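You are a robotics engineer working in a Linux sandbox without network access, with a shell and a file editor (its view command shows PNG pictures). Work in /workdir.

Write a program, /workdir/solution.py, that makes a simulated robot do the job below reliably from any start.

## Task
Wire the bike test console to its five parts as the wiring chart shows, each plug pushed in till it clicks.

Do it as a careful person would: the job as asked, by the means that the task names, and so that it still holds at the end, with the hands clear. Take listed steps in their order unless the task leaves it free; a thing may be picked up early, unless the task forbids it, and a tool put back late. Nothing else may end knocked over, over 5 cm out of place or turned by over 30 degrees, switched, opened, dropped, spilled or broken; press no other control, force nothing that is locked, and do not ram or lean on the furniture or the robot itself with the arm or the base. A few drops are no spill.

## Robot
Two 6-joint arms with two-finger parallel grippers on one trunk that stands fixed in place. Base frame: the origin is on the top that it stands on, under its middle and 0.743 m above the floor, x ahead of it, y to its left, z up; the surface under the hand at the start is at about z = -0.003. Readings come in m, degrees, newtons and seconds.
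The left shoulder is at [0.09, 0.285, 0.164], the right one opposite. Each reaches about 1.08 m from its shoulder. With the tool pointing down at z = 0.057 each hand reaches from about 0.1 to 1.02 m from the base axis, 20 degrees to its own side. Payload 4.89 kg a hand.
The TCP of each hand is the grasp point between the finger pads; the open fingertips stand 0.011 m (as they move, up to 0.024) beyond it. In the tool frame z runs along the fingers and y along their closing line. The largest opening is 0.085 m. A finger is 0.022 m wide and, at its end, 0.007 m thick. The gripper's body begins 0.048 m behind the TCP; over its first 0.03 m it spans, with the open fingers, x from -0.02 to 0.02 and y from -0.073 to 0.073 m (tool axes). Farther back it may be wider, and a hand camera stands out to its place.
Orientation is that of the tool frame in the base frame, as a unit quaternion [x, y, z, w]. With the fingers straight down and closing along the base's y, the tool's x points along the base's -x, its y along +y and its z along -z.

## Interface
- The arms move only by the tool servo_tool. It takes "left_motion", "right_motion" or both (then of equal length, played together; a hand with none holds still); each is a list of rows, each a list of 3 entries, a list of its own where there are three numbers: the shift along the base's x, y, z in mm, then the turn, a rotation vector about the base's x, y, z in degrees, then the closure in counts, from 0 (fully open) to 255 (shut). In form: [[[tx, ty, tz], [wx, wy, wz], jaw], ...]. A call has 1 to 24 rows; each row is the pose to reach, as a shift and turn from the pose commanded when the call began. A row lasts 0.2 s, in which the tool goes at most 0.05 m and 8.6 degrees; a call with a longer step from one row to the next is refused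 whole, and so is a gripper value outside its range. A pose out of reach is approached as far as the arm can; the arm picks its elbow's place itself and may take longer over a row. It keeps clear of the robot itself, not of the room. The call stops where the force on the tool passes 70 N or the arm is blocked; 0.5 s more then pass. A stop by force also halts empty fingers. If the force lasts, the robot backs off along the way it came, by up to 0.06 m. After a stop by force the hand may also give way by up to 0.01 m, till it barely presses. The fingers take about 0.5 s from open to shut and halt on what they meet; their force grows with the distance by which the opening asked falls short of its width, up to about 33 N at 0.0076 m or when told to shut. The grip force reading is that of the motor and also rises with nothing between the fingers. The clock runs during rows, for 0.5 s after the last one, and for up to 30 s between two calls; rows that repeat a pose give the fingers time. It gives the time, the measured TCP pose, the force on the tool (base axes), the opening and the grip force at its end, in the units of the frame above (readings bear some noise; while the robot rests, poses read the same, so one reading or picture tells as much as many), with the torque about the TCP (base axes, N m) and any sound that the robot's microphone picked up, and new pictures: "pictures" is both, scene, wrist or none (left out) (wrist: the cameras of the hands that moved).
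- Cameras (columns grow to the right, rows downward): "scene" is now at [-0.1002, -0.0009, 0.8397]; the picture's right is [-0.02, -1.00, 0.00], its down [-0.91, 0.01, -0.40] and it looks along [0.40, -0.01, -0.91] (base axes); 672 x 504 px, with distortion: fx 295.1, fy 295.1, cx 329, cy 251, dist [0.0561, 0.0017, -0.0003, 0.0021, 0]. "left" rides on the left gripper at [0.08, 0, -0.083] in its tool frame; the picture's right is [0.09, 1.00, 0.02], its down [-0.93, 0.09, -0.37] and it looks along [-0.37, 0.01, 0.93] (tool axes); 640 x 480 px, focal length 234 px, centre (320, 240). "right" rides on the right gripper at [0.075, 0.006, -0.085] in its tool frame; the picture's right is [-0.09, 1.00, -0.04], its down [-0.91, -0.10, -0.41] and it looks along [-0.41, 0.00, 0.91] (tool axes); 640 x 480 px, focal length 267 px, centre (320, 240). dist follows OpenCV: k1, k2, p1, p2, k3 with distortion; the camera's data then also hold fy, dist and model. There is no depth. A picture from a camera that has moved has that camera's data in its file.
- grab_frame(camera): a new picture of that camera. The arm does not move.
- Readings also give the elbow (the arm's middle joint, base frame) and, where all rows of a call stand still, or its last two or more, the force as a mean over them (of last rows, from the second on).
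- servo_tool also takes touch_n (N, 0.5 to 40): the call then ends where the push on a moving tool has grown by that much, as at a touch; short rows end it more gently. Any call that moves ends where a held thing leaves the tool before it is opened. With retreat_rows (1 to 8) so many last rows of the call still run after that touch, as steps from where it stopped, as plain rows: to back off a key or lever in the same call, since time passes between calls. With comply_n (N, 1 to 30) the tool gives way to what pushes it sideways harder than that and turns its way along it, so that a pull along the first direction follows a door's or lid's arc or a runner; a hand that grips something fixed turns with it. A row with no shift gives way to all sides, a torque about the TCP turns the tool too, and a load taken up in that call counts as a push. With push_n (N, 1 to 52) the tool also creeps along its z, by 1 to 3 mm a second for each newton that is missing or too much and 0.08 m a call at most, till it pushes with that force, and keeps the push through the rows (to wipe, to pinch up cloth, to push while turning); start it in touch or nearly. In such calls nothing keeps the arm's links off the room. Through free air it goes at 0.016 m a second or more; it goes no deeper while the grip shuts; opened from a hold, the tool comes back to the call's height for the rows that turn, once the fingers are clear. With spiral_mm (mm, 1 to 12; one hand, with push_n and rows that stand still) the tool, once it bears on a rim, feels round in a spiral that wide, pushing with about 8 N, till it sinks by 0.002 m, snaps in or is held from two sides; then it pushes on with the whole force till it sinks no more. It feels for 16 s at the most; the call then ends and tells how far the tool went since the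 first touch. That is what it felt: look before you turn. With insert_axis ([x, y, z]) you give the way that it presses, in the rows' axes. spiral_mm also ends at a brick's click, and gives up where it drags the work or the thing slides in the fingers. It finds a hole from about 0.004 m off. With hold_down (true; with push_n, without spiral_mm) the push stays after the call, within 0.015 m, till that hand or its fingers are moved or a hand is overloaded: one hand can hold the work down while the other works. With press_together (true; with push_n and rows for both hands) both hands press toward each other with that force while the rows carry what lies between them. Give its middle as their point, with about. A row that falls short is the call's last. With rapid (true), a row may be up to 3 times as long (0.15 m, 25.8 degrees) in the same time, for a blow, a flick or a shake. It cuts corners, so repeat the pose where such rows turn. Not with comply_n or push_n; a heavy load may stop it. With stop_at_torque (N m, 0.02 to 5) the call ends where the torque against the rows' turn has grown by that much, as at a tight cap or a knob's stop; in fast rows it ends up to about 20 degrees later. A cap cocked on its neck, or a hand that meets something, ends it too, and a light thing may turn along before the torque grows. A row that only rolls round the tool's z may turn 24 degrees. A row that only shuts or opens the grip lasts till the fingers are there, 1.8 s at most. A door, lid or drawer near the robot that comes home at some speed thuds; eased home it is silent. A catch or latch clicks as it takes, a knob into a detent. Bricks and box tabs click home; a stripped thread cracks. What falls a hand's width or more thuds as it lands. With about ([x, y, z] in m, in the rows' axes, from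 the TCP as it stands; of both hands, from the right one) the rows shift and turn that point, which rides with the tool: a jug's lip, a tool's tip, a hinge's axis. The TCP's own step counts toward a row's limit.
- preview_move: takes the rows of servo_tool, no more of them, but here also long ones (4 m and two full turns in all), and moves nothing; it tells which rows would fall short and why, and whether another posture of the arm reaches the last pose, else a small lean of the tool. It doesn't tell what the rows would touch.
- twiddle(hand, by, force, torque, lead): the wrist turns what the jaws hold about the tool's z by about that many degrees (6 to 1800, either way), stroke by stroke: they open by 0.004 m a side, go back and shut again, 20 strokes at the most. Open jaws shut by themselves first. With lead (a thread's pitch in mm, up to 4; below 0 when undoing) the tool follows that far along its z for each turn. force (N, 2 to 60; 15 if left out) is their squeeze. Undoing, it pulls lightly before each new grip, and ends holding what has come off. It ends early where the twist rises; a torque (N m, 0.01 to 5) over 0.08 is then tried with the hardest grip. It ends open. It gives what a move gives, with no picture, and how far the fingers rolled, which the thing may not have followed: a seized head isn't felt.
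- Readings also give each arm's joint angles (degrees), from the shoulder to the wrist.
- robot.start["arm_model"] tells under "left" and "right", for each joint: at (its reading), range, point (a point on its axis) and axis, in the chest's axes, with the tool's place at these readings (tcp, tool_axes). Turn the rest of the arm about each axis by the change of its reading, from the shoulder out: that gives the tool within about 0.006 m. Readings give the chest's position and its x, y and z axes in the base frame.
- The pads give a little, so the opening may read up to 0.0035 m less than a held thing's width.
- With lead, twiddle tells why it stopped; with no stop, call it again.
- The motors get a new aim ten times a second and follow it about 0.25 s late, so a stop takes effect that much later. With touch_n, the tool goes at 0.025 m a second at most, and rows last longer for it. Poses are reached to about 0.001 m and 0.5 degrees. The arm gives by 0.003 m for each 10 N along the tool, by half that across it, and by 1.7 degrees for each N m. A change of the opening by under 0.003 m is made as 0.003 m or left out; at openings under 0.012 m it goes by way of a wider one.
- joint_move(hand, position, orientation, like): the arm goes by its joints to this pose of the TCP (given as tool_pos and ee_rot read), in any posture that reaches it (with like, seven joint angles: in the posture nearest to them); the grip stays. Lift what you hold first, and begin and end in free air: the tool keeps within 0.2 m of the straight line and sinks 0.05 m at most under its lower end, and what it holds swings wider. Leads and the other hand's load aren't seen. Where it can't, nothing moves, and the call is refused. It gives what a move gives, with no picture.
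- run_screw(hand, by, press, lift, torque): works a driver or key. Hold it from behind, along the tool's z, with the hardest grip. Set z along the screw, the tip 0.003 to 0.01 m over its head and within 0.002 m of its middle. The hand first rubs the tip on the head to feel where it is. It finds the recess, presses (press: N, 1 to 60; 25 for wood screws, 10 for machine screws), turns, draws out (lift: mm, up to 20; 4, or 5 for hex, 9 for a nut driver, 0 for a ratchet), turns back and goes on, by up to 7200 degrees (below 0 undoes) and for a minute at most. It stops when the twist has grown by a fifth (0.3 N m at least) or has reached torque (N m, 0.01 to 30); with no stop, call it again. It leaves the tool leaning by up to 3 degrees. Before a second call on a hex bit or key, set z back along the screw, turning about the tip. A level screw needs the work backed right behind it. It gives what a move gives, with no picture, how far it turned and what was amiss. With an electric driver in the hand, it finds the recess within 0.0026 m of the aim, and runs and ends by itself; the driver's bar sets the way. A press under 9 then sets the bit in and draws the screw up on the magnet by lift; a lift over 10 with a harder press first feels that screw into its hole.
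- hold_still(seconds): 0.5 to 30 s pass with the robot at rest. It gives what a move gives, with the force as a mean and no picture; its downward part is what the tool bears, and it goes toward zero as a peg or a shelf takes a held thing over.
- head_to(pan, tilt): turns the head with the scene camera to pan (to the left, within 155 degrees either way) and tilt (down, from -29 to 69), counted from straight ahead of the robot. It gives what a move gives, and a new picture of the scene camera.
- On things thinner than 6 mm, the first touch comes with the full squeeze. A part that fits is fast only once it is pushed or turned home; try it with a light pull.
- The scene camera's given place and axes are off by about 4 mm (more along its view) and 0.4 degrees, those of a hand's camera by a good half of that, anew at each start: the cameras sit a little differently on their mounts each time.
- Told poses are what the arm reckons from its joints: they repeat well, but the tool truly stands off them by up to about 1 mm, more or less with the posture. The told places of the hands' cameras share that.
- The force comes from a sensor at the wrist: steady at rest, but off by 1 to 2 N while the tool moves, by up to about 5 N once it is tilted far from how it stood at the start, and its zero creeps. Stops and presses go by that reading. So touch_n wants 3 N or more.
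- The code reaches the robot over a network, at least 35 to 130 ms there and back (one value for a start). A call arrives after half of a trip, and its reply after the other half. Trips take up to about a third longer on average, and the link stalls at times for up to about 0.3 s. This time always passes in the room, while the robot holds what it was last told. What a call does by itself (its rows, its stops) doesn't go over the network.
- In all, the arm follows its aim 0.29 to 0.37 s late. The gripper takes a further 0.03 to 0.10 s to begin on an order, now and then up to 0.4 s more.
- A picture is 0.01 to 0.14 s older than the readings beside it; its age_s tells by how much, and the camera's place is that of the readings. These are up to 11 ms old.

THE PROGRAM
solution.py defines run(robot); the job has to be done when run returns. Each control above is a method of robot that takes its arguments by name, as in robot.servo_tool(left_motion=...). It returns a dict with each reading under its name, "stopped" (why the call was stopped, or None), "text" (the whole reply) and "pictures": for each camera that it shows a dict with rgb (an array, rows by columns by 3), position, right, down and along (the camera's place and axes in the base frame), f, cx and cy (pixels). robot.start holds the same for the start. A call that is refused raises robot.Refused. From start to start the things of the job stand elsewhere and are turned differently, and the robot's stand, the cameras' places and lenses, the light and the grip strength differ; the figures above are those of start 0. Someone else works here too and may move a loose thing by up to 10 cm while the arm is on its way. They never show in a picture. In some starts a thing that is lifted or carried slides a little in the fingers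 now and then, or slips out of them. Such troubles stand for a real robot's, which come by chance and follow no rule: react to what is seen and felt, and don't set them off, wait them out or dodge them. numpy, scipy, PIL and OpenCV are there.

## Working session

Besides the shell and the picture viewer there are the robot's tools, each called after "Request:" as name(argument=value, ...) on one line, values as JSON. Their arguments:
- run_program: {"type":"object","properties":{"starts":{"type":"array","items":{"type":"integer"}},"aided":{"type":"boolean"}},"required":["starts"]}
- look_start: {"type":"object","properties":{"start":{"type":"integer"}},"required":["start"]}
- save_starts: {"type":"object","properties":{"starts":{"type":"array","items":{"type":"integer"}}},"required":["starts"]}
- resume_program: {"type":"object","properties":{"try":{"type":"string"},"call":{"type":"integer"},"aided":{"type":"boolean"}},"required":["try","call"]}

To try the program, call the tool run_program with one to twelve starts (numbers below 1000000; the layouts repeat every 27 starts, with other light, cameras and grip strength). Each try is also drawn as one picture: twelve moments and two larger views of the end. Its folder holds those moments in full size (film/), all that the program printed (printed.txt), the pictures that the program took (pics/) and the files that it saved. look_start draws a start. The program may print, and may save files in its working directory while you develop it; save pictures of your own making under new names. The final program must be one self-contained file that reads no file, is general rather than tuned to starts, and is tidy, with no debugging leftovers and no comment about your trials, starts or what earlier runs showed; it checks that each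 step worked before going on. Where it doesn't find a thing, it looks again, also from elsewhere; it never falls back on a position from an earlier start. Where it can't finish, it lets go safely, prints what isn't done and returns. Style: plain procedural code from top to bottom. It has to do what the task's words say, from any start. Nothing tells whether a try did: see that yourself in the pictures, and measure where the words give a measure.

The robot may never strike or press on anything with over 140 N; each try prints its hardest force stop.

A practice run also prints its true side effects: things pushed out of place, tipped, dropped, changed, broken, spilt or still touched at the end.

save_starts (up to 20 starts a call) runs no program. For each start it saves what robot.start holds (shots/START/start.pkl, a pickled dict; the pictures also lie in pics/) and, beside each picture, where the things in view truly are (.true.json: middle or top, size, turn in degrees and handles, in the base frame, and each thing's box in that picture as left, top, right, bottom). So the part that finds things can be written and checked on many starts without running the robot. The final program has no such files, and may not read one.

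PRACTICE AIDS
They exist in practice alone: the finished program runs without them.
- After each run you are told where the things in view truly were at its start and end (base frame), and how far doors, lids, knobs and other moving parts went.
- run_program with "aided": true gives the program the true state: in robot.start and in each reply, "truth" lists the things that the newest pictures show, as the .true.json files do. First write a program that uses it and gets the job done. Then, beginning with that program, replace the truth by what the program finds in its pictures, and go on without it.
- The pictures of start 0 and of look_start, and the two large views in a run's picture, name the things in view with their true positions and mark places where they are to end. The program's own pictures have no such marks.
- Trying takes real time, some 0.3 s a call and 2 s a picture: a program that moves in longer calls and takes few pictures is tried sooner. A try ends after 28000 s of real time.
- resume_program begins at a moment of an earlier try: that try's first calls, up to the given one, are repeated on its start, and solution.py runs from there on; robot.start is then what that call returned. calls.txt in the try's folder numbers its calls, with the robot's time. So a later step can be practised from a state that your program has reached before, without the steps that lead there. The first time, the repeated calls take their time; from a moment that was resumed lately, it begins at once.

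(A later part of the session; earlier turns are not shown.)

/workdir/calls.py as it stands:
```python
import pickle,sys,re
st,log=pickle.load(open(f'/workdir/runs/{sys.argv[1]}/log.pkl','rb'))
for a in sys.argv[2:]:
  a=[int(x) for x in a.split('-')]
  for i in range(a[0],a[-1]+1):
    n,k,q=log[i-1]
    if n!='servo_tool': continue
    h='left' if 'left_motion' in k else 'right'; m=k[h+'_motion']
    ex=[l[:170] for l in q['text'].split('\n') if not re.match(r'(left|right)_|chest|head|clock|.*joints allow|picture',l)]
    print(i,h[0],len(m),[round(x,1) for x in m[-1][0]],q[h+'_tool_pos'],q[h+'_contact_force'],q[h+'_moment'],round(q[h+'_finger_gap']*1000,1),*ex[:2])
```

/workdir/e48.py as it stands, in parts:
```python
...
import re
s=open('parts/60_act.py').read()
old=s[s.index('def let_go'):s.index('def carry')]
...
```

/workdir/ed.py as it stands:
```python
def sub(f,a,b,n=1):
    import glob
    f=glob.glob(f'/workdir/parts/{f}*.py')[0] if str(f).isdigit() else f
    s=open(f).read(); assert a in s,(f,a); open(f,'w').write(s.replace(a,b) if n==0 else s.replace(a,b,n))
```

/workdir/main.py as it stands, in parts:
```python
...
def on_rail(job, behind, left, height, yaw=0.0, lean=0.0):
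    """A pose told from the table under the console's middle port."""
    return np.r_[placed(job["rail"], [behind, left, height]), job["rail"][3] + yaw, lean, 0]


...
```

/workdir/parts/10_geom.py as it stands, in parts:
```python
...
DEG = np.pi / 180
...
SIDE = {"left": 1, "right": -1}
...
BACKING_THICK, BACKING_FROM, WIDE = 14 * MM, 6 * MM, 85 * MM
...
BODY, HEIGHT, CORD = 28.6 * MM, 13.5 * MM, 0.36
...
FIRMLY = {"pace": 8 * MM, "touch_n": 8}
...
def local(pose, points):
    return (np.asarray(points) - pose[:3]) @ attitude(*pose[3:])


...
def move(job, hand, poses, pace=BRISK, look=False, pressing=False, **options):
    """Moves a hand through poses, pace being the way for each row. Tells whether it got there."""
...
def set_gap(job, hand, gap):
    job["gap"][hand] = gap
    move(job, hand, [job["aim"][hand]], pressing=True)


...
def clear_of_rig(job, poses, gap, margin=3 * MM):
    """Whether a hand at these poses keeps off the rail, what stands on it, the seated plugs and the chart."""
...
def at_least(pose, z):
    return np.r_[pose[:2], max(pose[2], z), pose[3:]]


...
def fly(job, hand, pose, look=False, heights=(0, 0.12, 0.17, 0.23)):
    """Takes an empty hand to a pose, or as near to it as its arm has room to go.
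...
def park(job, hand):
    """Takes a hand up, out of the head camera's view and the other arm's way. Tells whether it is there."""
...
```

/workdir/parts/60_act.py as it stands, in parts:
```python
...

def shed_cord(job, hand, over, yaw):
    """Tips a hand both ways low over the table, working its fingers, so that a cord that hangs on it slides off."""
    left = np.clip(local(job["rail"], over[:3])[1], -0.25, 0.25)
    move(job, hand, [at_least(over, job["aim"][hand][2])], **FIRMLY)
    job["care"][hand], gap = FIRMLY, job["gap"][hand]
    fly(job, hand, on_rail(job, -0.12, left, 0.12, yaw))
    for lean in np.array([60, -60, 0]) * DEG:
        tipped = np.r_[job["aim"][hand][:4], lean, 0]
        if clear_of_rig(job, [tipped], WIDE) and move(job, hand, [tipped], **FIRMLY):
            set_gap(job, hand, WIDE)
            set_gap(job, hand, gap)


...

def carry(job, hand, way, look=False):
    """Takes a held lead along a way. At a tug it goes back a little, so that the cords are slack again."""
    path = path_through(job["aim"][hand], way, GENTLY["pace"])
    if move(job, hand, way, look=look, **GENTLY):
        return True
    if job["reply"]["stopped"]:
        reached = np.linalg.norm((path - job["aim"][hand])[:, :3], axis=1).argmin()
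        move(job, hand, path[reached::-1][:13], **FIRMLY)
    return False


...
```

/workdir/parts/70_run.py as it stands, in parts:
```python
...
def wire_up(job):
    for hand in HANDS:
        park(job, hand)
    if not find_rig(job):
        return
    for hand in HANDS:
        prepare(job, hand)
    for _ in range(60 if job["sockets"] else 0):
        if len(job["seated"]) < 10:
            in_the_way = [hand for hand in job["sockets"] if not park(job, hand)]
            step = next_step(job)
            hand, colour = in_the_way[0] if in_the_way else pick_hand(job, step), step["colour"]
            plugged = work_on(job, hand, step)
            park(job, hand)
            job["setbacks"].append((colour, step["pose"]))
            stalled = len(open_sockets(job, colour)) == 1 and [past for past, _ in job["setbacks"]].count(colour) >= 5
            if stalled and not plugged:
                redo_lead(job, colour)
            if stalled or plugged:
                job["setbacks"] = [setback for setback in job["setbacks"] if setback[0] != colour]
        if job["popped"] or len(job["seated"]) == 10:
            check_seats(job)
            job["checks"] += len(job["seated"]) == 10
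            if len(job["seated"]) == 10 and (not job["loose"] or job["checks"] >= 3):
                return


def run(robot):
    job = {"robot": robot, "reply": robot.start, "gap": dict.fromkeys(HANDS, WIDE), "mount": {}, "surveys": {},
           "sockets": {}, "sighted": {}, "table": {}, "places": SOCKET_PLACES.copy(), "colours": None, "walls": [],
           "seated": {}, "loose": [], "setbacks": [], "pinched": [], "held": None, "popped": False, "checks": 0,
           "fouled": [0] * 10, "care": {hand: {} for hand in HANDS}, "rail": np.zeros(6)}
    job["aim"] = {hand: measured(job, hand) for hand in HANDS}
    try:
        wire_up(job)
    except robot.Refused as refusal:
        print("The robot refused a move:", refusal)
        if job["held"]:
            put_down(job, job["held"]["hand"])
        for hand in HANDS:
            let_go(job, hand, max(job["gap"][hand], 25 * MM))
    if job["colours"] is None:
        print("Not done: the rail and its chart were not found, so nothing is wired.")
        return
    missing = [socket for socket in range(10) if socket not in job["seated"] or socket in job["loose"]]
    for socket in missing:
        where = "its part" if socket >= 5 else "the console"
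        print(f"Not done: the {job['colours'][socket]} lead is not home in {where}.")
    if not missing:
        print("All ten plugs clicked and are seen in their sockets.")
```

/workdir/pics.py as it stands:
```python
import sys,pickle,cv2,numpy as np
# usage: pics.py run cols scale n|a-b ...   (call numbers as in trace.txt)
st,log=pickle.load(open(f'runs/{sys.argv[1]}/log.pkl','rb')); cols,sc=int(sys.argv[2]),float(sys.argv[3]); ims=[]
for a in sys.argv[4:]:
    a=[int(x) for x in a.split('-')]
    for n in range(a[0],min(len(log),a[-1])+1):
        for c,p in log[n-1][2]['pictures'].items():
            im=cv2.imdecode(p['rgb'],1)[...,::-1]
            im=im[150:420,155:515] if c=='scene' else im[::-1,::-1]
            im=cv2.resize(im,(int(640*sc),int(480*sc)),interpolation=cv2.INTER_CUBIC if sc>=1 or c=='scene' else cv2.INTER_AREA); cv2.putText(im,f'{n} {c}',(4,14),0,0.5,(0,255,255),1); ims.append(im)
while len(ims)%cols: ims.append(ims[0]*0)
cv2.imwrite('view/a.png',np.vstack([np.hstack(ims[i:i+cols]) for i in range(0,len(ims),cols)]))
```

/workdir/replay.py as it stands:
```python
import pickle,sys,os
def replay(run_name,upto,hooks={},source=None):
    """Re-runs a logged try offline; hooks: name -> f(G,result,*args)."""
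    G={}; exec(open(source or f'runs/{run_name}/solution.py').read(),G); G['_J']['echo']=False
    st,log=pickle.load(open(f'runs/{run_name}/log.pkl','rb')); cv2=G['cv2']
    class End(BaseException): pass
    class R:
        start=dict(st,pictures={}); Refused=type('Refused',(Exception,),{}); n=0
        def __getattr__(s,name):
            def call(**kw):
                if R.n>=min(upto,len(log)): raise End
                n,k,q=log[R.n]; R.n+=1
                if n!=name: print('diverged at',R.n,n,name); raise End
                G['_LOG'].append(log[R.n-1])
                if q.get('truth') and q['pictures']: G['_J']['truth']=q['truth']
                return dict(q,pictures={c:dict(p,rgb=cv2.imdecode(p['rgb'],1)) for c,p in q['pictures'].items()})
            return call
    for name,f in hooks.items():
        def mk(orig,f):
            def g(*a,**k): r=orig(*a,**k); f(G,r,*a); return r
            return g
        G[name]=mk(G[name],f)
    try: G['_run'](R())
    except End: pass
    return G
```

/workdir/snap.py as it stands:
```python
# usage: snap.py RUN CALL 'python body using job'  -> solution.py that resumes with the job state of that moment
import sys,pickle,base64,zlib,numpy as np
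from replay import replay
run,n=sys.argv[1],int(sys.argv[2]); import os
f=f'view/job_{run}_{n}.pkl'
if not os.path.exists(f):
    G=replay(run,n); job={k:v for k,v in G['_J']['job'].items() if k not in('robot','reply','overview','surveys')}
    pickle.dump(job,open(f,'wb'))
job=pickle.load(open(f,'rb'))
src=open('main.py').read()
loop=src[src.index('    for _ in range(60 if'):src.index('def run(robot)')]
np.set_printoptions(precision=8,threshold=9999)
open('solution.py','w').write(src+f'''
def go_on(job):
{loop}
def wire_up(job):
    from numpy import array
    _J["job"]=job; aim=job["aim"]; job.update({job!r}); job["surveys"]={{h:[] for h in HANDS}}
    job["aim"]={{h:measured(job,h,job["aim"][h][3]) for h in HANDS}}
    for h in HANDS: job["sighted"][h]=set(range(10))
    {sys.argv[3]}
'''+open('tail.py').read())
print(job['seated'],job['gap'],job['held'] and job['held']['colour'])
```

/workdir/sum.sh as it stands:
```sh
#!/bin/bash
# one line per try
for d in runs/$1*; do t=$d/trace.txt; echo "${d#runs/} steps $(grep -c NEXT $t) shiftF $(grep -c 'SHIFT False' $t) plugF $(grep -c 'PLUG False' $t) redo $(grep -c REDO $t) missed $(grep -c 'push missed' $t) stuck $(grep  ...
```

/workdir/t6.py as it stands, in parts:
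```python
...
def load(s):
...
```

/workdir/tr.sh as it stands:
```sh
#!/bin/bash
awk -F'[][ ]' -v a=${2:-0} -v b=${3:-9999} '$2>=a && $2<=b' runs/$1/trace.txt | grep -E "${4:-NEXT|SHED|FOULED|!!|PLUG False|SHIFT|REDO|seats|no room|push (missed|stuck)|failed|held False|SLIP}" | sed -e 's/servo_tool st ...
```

View /workdir/view/a.png

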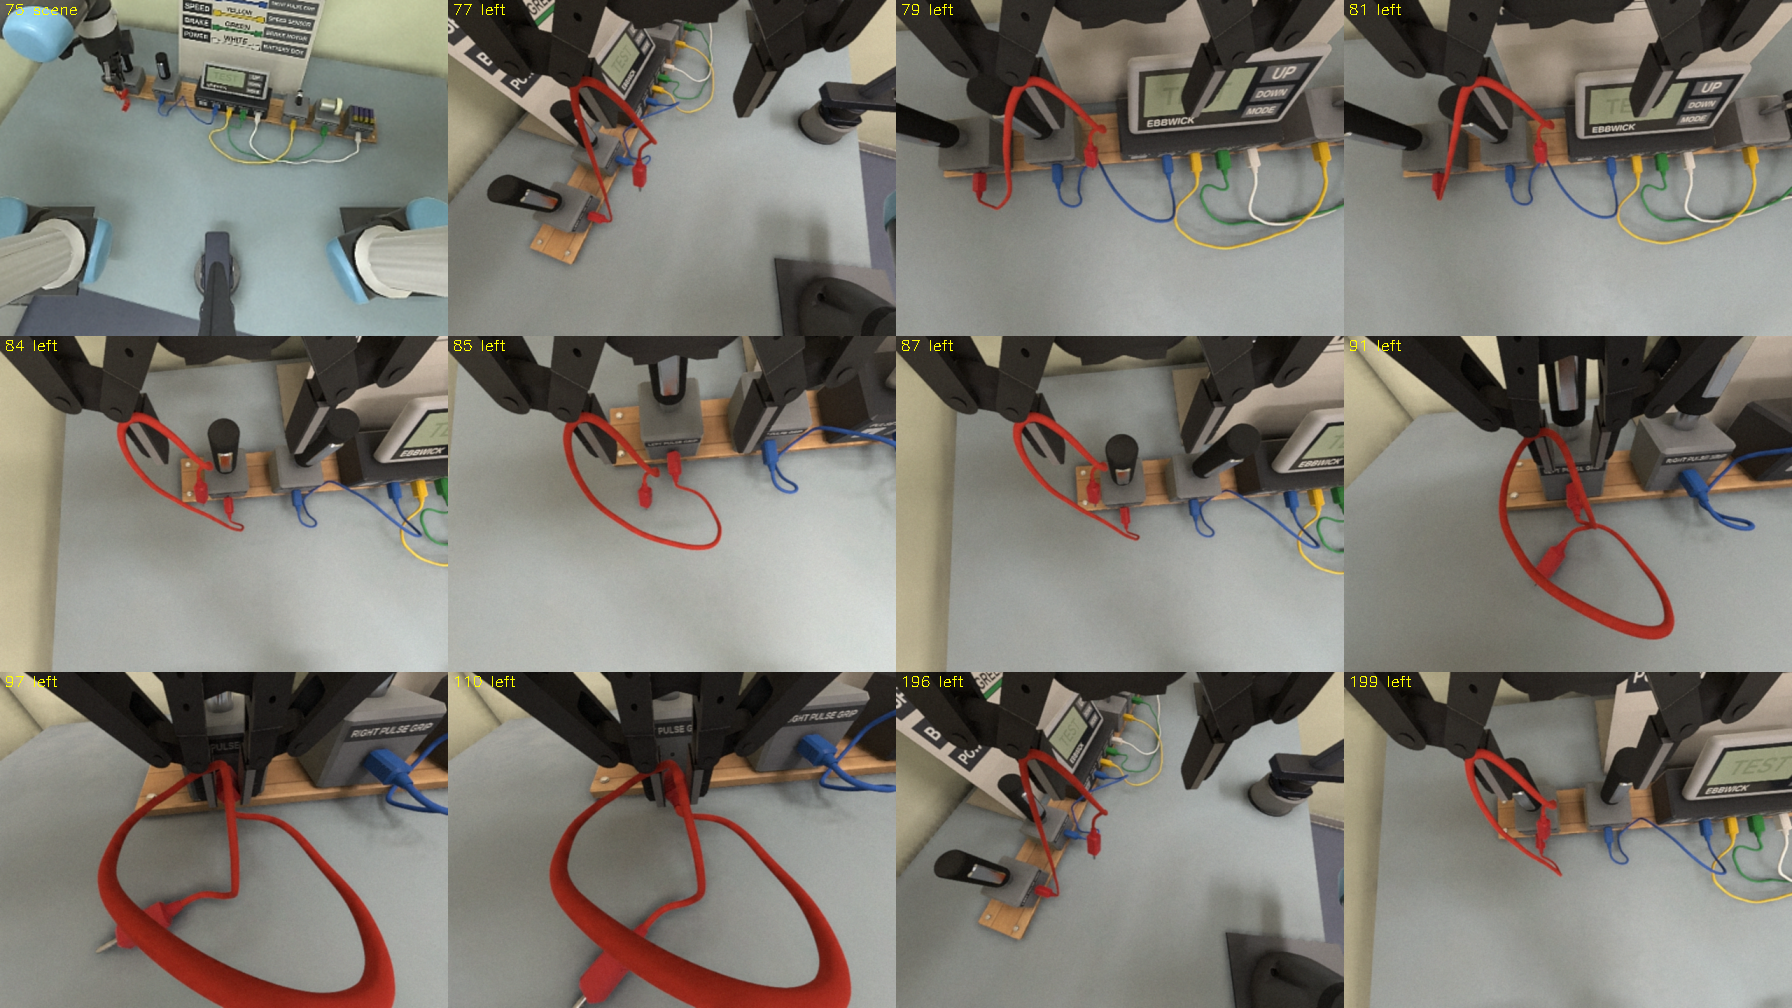

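```bash
cd /workdir && cat > e49.py <<'EOF'
from ed import sub
s=open('parts/60_act.py').read()
old=s[s.index('def shed_cord'):s.index('def carry')]
sub(60,old,'''def shed_cord(job, hand, over, way, tug):
    """Rids a hand of a cord that hangs on it: tips it both ways low over the table, then pulls while it is tipped."""
    side, gap = SIDE[hand], job["gap"][hand]
    left = side * np.clip(side * local(job["rail"], over[:3])[1], -0.1, 0.25)
    move(job, hand, [at_least(over, job["aim"][hand][2])], **FIRMLY)
    job["care"][hand] = FIRMLY
    fly(job, hand, on_rail(job, -0.12, left, 0.12, -way * side * 90 * DEG))
    low = job["aim"][hand]
    first, second = (np.r_[low[:4], lean * way * DEG, 0] for lean in (-60, 60))
    if clear_of_rig(job, [first, low, second], WIDE):
        move(job, hand, [first], **FIRMLY)
        set_gap(job, hand, WIDE)
        if move(job, hand, [second], **FIRMLY):
            move(job, hand, [at_least(second, CORD + 0.04)], **dict(FIRMLY, touch_n=tug))
        set_gap(job, hand, gap)
        move(job, hand, [second, low], **FIRMLY)


def let_go(job, hand, gap):
    """Opens the fingers and parks the hand, feeling all the way for the tug of a cord that may hang on it."""
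    set_gap(job, hand, gap)
    job["held"], start = None, job["aim"][hand]
    for attempt, tug in enumerate((0, 6, 6, 12, 12, 30, 30)):
        if attempt:
            shed_cord(job, hand, start, -(-1) ** attempt, tug)
        job["care"][hand] = dict(FIRMLY, touch_n=max(5, tug / 2))
        move(job, hand, [at_least(job["aim"][hand], 0.21)], **job["care"][hand])
        if not job["reply"]["stopped"] and (park(job, hand) or not job["reply"]["stopped"]):
            return
    job["caught"] += 1


''')
sub(70,'''"fouled": [0] * 10,''','''"fouled": [0] * 10, "caught": 0,''')
sub(70,'''    for _ in range(60 if job["sockets"] else 0):
''','''    for _ in range(60 if job["sockets"] else 0):
        if job["caught"] > 2:
            print("Not done: a cord is caught on a hand and won't come off.")
            return
''')
EOF
python3 e49.py && ./build.sh && python3 snap.py 022_start101 683 'let_go(job,"left",0.018); job["caught"] or go_on(job)'
```

```text
1529 main.py
{2: np.float64(0.0), 8: np.float64(0.0), 9: np.float64(-0.4363323129985824), 4: np.float64(0.0), 7: np.float64(0.0), 3: np.float64(0.0), 6: np.float64(0.0), 1: np.float64(0.0), 5: 0.0} {'left': 0.085, 'right': 0.085} None
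```

Request:
resume_program(try="022_start101", call=683)

```text
start 101: the program ran to its end; ended at 1578 s after 71 calls; force stops 30, the hardest at 118 N; side effects: ct red lead is still touched; picture: runs/026_start101/film.png
truly, at the start (base frame, m): red lead middle [0.255, 0.268, -0.001]; red plug middle [0.357, 0.295, 0.002], turned -81.0 degrees; red plug middle [0.37, 0.265, 0.003], turned -92.0 degrees; blue lead middle [0.265, 0.022, -0.002]; blue plug middle [0.382, -0.003, 0.002], turned -125.0 degrees; blue plug middle [0.352, -0.074, 0.002], turned -137.0 degrees; yellow lead middle [0.214, -0.258, -0.002]; yellow plug middle [0.362, -0.244, 0.002], turned -93.0 degrees; yellow plug middle [0.28, -0.282, 0.002], turned -62.0 degrees; green lead middle [0.294, 0.196, 0.0]; green plug middle [0.361, 0.173, 0.003], turned -130.0 degrees; green plug middle [0.411, 0.136, 0.002], turned -107.0 degrees; white lead middle [0.247, -0.122, -0.002]; white plug middle [0.317, -0.136, 0.002], turned -125.0 degrees; white plug middle [0.376, -0.195, 0.002], turned -119.0 degrees; wiring chart middle [0.644, -0.084, 0.186], turned -103.0 degrees
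truly, at the end (base frame, m): red lead middle [0.399, 0.248, 0.181]; red plug middle [0.507, 0.285, 0.038], turned -105.0 degrees; red plug middle [0.384, 0.247, 0.161], turned 24.0 degrees; blue lead middle [0.432, 0.098, 0.051]; blue plug middle [0.447, 0.004, 0.037], turned 77.0 degrees; blue plug middle [0.484, 0.168, 0.037], turned -103.0 degrees; yellow lead middle [0.323, -0.084, 0.02]; yellow plug middle [0.438, -0.037, 0.037], turned -103.0 degrees; yellow plug middle [0.396, -0.222, 0.037], turned -103.0 degrees; green lead middle [0.327, -0.143, 0.015]; green plug middle [0.428, -0.078, 0.037], turned -103.0 degrees; green plug middle [0.375, -0.309, 0.037], turned -105.0 degrees; white lead middle [0.307, -0.228, 0.011]; white plug middle [0.416, -0.119, 0.037], turned -100.0 degrees; white plug middle [0.353, -0.402, 0.037], turned -104.0 degrees; wiring chart middle [0.644, -0.084, 0.186], turned -103.0 degrees
Not done: the red lead is not home in the console.
```

```bash
cd /workdir; ./sum.sh 026; python3 - <<'EOF'
import pickle,numpy as np
from scipy.spatial.transform import Rotation
np.set_printoptions(precision=1,suppress=True)
st,log=pickle.load(open('runs/026_start101/log.pkl','rb'))
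for i,(n,k,q) in enumerate(log):
    if n=='servo_tool' and (q['stopped'] or 'out of reach' in q['text']):
        A=Rotation.from_quat(q['left_ee_rot']).as_matrix()@np.diag([-1,1,-1]); y,r,p=Rotation.from_matrix(A).as_euler('ZXY',True)
        print(i+1,k.get('touch_n'),np.array(q['left_tool_pos'])*1000,round(y),round(-p),'F(ahead,left,up)',np.array(q['left_contact_force'])@A,round(q['left_finger_gap']*1000),bool(q['stopped']))
EOF
python3 pics.py 022_start101 4 0.7 644 665 673 714-718
```

```text
026_start101 steps 0 shiftF 0 plugF 0 redo 0 missed 0 stuck 0 pickF 0 slip 0 shed 6 foul 0 limit 0 blocked 0 sounds 
3 5 [444.4 265.2 289.5] -10 -12 F(ahead,left,up) [ 1.2 -0.8 -4.5] 19 True
10 6 [383.6 231.8 296.2] -102 60 F(ahead,left,up) [-3.3 -0.8 -3.7] 85 True
15 5 [371.3 223.5 271.4] -88 0 F(ahead,left,up) [-0.   1.1 -5. ] 18 True
22 6 [384.7 231.7 229.9] 77 -60 F(ahead,left,up) [ 2.5 -1.1 -2.8] 85 True
26 5 [376.  226.4 247.8] 69 0 F(ahead,left,up) [ 0.3 -1.3 -3. ] 18 True
32 12 [383.1 231.8 298.3] -103 61 F(ahead,left,up) [-6.9 -0.2 -4.2] 85 True
37 6.0 [371.5 223.8 270.7] -88 -1 F(ahead,left,up) [-0.   0.8 -4. ] 18 True
44 12 [385.3 231.4 235.8] 76 -60 F(ahead,left,up) [ 6.4 -3.1 -3.3] 84 True
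48 6.0 [374.5 227.1 249.1] 70 0 F(ahead,left,up) [ 1.5 -1.6 -4.7] 18 True
55 30 [384.  231.6 315.1] -102 63 F(ahead,left,up) [-22.4   3.9  -8.9] 85 True
60 15.0 [370.4 224.1 275.7] -88 -1 F(ahead,left,up) [-1.1  2.7 -8.4] 18 True
67 30 [389.8 233.9 234.4] 76 -59 F(ahead,left,up) [16.6 -7.1 -4.8] 84 True
71 15.0 [374.6 226.3 253.1] 70 0 F(ahead,left,up) [ 2.9 -3.3 -8.1] 18 True
```

View /workdir/view/a.png

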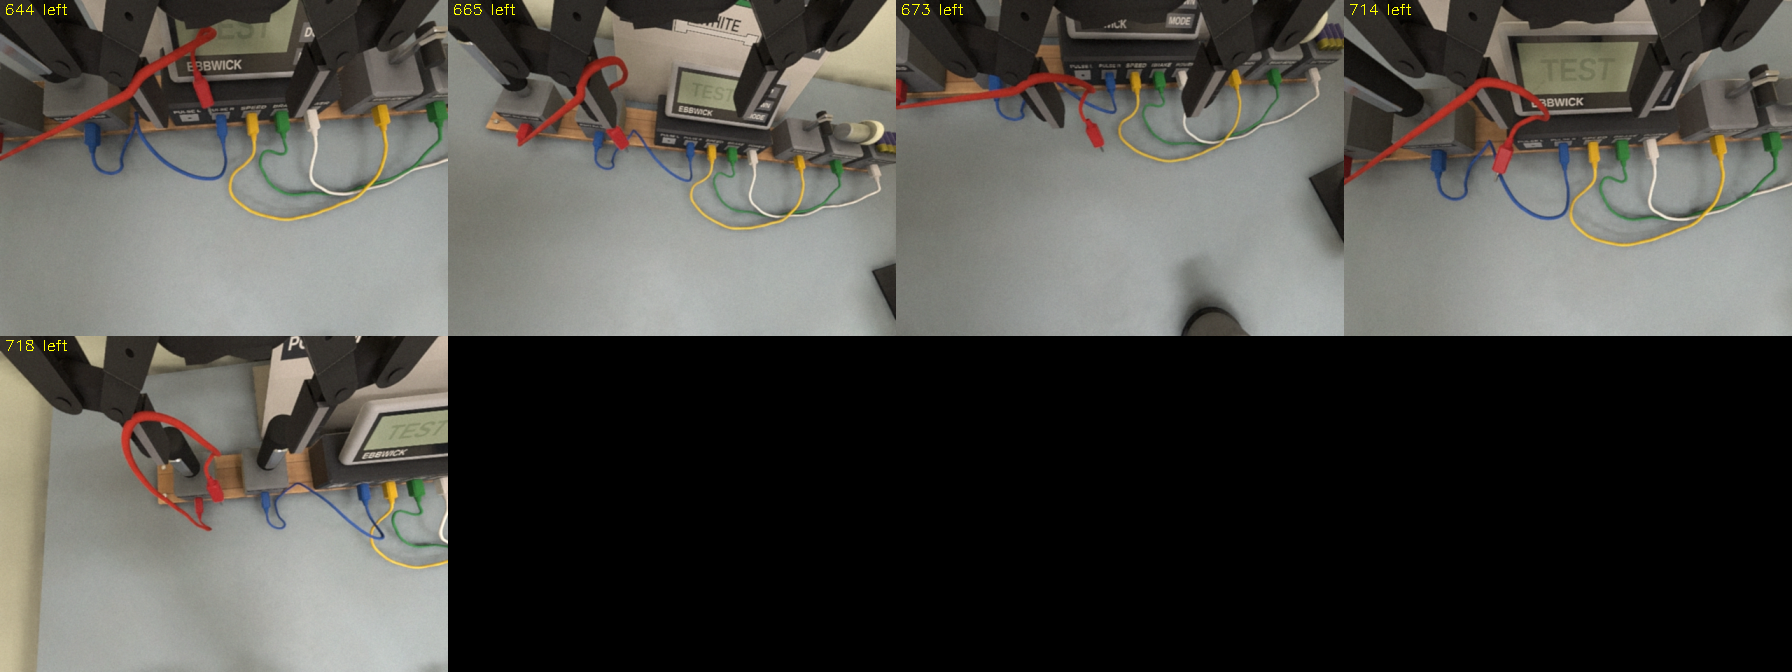

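```bash
cd /workdir && python3 - <<'EOF'
import pickle,glob,numpy as np
for d in sorted(glob.glob('runs/01[1-8]*')+glob.glob('runs/022*')):
    try: st,log=pickle.load(open(d+'/log.pkl','rb'))
    except Exception: continue
    for i,(n,k,q) in enumerate(log):
        if n=='servo_tool' and (q['stopped'] or 'thud' in q['text']):
            h='left' if 'left_motion' in k else 'right'; m=k[h+'_motion']
            if (m[-1][2]<250 and m[-1][0][2]>30 and '022_start101' not in d) or 'thud' in q['text']: print(d[5:],i+1,h,k.get('touch_n'),np.round(m[-1][0]),q[h+'_tool_pos'],q[h+'_contact_force'],'thud' in q['text'],q['clock'])
EOF
python3 snap.py 022_start101 750 'redo_lead(job,"red"); job["setbacks"]=[]; go_on(job)'
```

```text
015_start28 415 left 5 [  0.   0. 115.] [0.3628, 0.3133, 0.0623] [0.2, -0.4, 1.0] False 607.9
015_start36 398 left 5 [  0.   0. 111.] [0.3129, 0.0665, 0.0871] [1.2, -4.1, -0.8] False 641.8
015_start36 400 left 5 [-27.  14.  86.] [0.3095, 0.069, 0.0468] [1.3, -3.4, 0.0] False 645.4
015_start36 402 left 5 [-13.  41.  72.] [0.3127, 0.0705, 0.047] [0.7, -3.7, -0.3] False 647.8
015_start36 404 left 5 [-41. -13.  72.] [0.3062, 0.0641, 0.046] [1.9, -3.3, 0.3] False 650.1
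015_start36 406 left None [-13. 113. 574.] [0.3273, 0.0547, 0.1424] [13.1, -10.9, -15.5] False 653.6
015_start36 407 left None [-27. 125. 478.] [0.3372, 0.0473, 0.1599] [0.0, -1.6, -3.1] False 655.1
015_start36 455 left 5 [  0.   0. 115.] [0.3287, 0.078, 0.0795] [1.7, -4.7, -0.7] False 726.2
015_start36 457 left 5 [-26.  15.  85.] [0.3263, 0.0794, 0.0471] [2.0, -5.1, 0.4] False 729.6
015_start36 459 left 5 [-12.  41.  75.] [0.3282, 0.0804, 0.0464] [1.3, -3.1, -0.2] False 731.5
015_start36 461 left 5 [-41. -12.  75.] [0.3237, 0.0763, 0.047] [2.6, -4.1, 0.0] False 733.7
015_start36 463 left None [-28. 101. 573.] [0.3412, 0.0653, 0.1353] [13.0, -12.5, -12.5] False 737.2
015_start36 464 left None [-41. 115. 485.] [0.3458, 0.0603, 0.1673] [-0.5, -0.5, -0.6] False 738.3
015_start39 366 right 5 [  0.   0. 111.] [0.3778, 0.112, 0.1012] [-0.2, -0.2, -1.6] False 584.3
015_start40 420 right 5 [  0.   0. 120.] [0.363, -0.1052, 0.0558] [1.0, -0.7, -1.3] False 724.3
015_start40 422 right 5 [-29.  -9.  90.] [0.3348, -0.1146, 0.0417] [3.0, -0.4, -0.6] False 728.1
015_start40 424 right 5 [-38.  20.  75.] [0.3488, -0.0995, 0.0394] [2.5, -1.8, -1.2] False 731.9
015_start57 447 left 5 [  0.   0. 115.] [0.3171, 0.3839, 0.1286] [0.8, -1.3, -2.6] False 725.8
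017_start33 488 right 5 [  0.   0. 157.] [0.4532, -0.2674, 0.0576] [-5.7, -0.1, 1.7] False 877.2
017_start34 729 left None [ 61. 279. 532.] [0.2262, -0.0868, 0.1134] [0.3, 0.4, -0.7] False 775.5
022_start101 728 left None [   9. -233. -150.] [0.4081, -0.0305, 0.1647] [0.0, -0.8, -0.9] True 1379.7
{2: np.float64(0.0), 8: np.float64(0.0), 9: np.float64(-0.4363323129985824), 4: np.float64(0.0), 7: np.float64(0.0), 3: np.float64(0.0), 6: np.float64(0.0), 1: np.float64(0.0), 5: 0.0} {'left': 0.085, 'right': 0.085} None
```

Request:
resume_program(try="022_start101", call=750)

```text
start 101: the program ran to its end; ended at 1640 s after 84 calls; force stops 13, the hardest at 120 N; side effects: none; picture: runs/027_start101/film.png
truly, at the start (base frame, m): red lead middle [0.255, 0.268, -0.001]; red plug middle [0.357, 0.295, 0.002], turned -81.0 degrees; red plug middle [0.37, 0.265, 0.003], turned -92.0 degrees; blue lead middle [0.265, 0.022, -0.002]; blue plug middle [0.382, -0.003, 0.002], turned -125.0 degrees; blue plug middle [0.352, -0.074, 0.002], turned -137.0 degrees; yellow lead middle [0.214, -0.258, -0.002]; yellow plug middle [0.362, -0.244, 0.002], turned -93.0 degrees; yellow plug middle [0.28, -0.282, 0.002], turned -62.0 degrees; green lead middle [0.294, 0.196, 0.0]; green plug middle [0.361, 0.173, 0.003], turned -130.0 degrees; green plug middle [0.411, 0.136, 0.002], turned -107.0 degrees; white lead middle [0.247, -0.122, -0.002]; white plug middle [0.317, -0.136, 0.002], turned -125.0 degrees; white plug middle [0.376, -0.195, 0.002], turned -119.0 degrees; wiring chart middle [0.644, -0.084, 0.186], turned -103.0 degrees
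truly, at the end (base frame, m): red lead middle [0.428, 0.174, 0.021]; red plug middle [0.511, 0.285, 0.037], turned -44.0 degrees; red plug middle [0.456, 0.045, 0.037], turned -5.0 degrees; blue lead middle [0.449, 0.084, 0.05]; blue plug middle [0.447, 0.004, 0.037], turned 77.0 degrees; blue plug middle [0.484, 0.168, 0.037], turned -103.0 degrees; yellow lead middle [0.323, -0.084, 0.02]; yellow plug middle [0.438, -0.037, 0.037], turned -103.0 degrees; yellow plug middle [0.396, -0.222, 0.037], turned -103.0 degrees; green lead middle [0.327, -0.143, 0.015]; green plug middle [0.428, -0.078, 0.037], turned -103.0 degrees; green plug middle [0.375, -0.309, 0.037], turned -105.0 degrees; white lead middle [0.307, -0.228, 0.011]; white plug middle [0.416, -0.119, 0.037], turned -100.0 degrees; white plug middle [0.353, -0.402, 0.037], turned -104.0 degrees
All ten plugs clicked and are seen in their sockets.
```

```bash
cd /workdir && ./sum.sh 027; python3 calls.py 027_start101 1 | cut -c1-160; ./tr.sh 027_start101 0 99 .; python3 pics.py 027_start101 5 0.5 1-84; for r in "015_start36 397" "015_start40 419" "015_start57 446" "015_start39 365"; do set -- $r; python3 - <<EOF
import pickle
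st,log=pickle.load(open('runs/$1/log.pkl','rb')); t=log[$2-1][2]['clock']
print('$1',$2,t,[l.strip() for l in open('runs/$1/calls.txt') if abs(float(l.split()[1])-t)<1.2])
EOF
done
```

```text
027_start101 steps 1 shiftF 0 plugF 0 redo 1 missed 0 stuck 0 pickF 0 slip 0 shed 0 foul 0 limit 0 blocked 0 sounds  1 heard: pop 
1 l 9 [100.0, 193.0, 120.0] [0.5199, 0.2826, 0.2256] [-0.3, -1.7, -0.9] [0.23, 0.03, -0.06] 85.1 stops so far: 43, the hardest at 120 N
[1 t1431] seats left {5: 1.0}
[4 t1434]     hover [42.9 -0.0 20.9] [0.98, 0.81] 
[10 t1444]     take True lean 15 step 0 w/gap/tips [13.5 23.3 28.6] read 17.6
[12 t1444]   !! servo_tool None ['heard: pop']
[24 t1496]     held True [-0.3 -0.7  1.5] -> [ 0.0 -1.0 -0.2] 0.58   hole [0.0 0.3]
[36 t1510]     push clicked  -11.9/1 -10.3/3 -8.4/5 -6.1/8 -4.9/11 -3.9/15 -3.8/25 -3.7/33 -0.8/18* -0.8/26 -1.0/-0 side [-0.2 -3.
[41 t1539]   PLUG True
[41 t1539] REDO red
[46 t1541] NEXT red [-222, 162, -130] -> 0 left  0.0
[47 t1545]   look [('r', -223, 161, -132, 0.98)]
[52 t1553]     hover [ 10.8 -15.0  -0.0] [0.94, 0.77, 0.62] 
[58 t1564]     take True lean -7 step 0 w/gap/tips [13.5 24.5  1.0] read 13.6
[63 t1579]     held True [ 0.5 -0.7  2.4] -> [ 1.5 -1.4  5.6] 0.68   hole [-0.2  0.3]
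[73 t1589]     push clicked  -12.9/1 -10.6/4 -8.3/3 -6.5/7 -5.4/11 -2.7/11 -0.3/11* -0.1/19 -0.4/1 side [-0.6  0.1] [-0.4 -1.2]
[78 t1618]   PLUG True
[79 t1622] seats left {0: 1.2, 1: 0.8, 2: 0.9, 3: 0.6, 4: -0.0}
[81 t1630] seats left {5: 0.5, 6: 0.0}
[83 t1636] seats right {7: 0.1, 8: 0.5, 9: -0.1}
015_start36 397 638.0 ['397 638.0 s servo_tool']
015_start40 419 721.7 ['418 720.6 s servo_tool', '419 721.7 s servo_tool']
015_start57 446 722.6 ['446 722.6 s servo_tool']
015_start39 365 579.9 ['364 578.7 s servo_tool', '365 579.9 s servo_tool']
```

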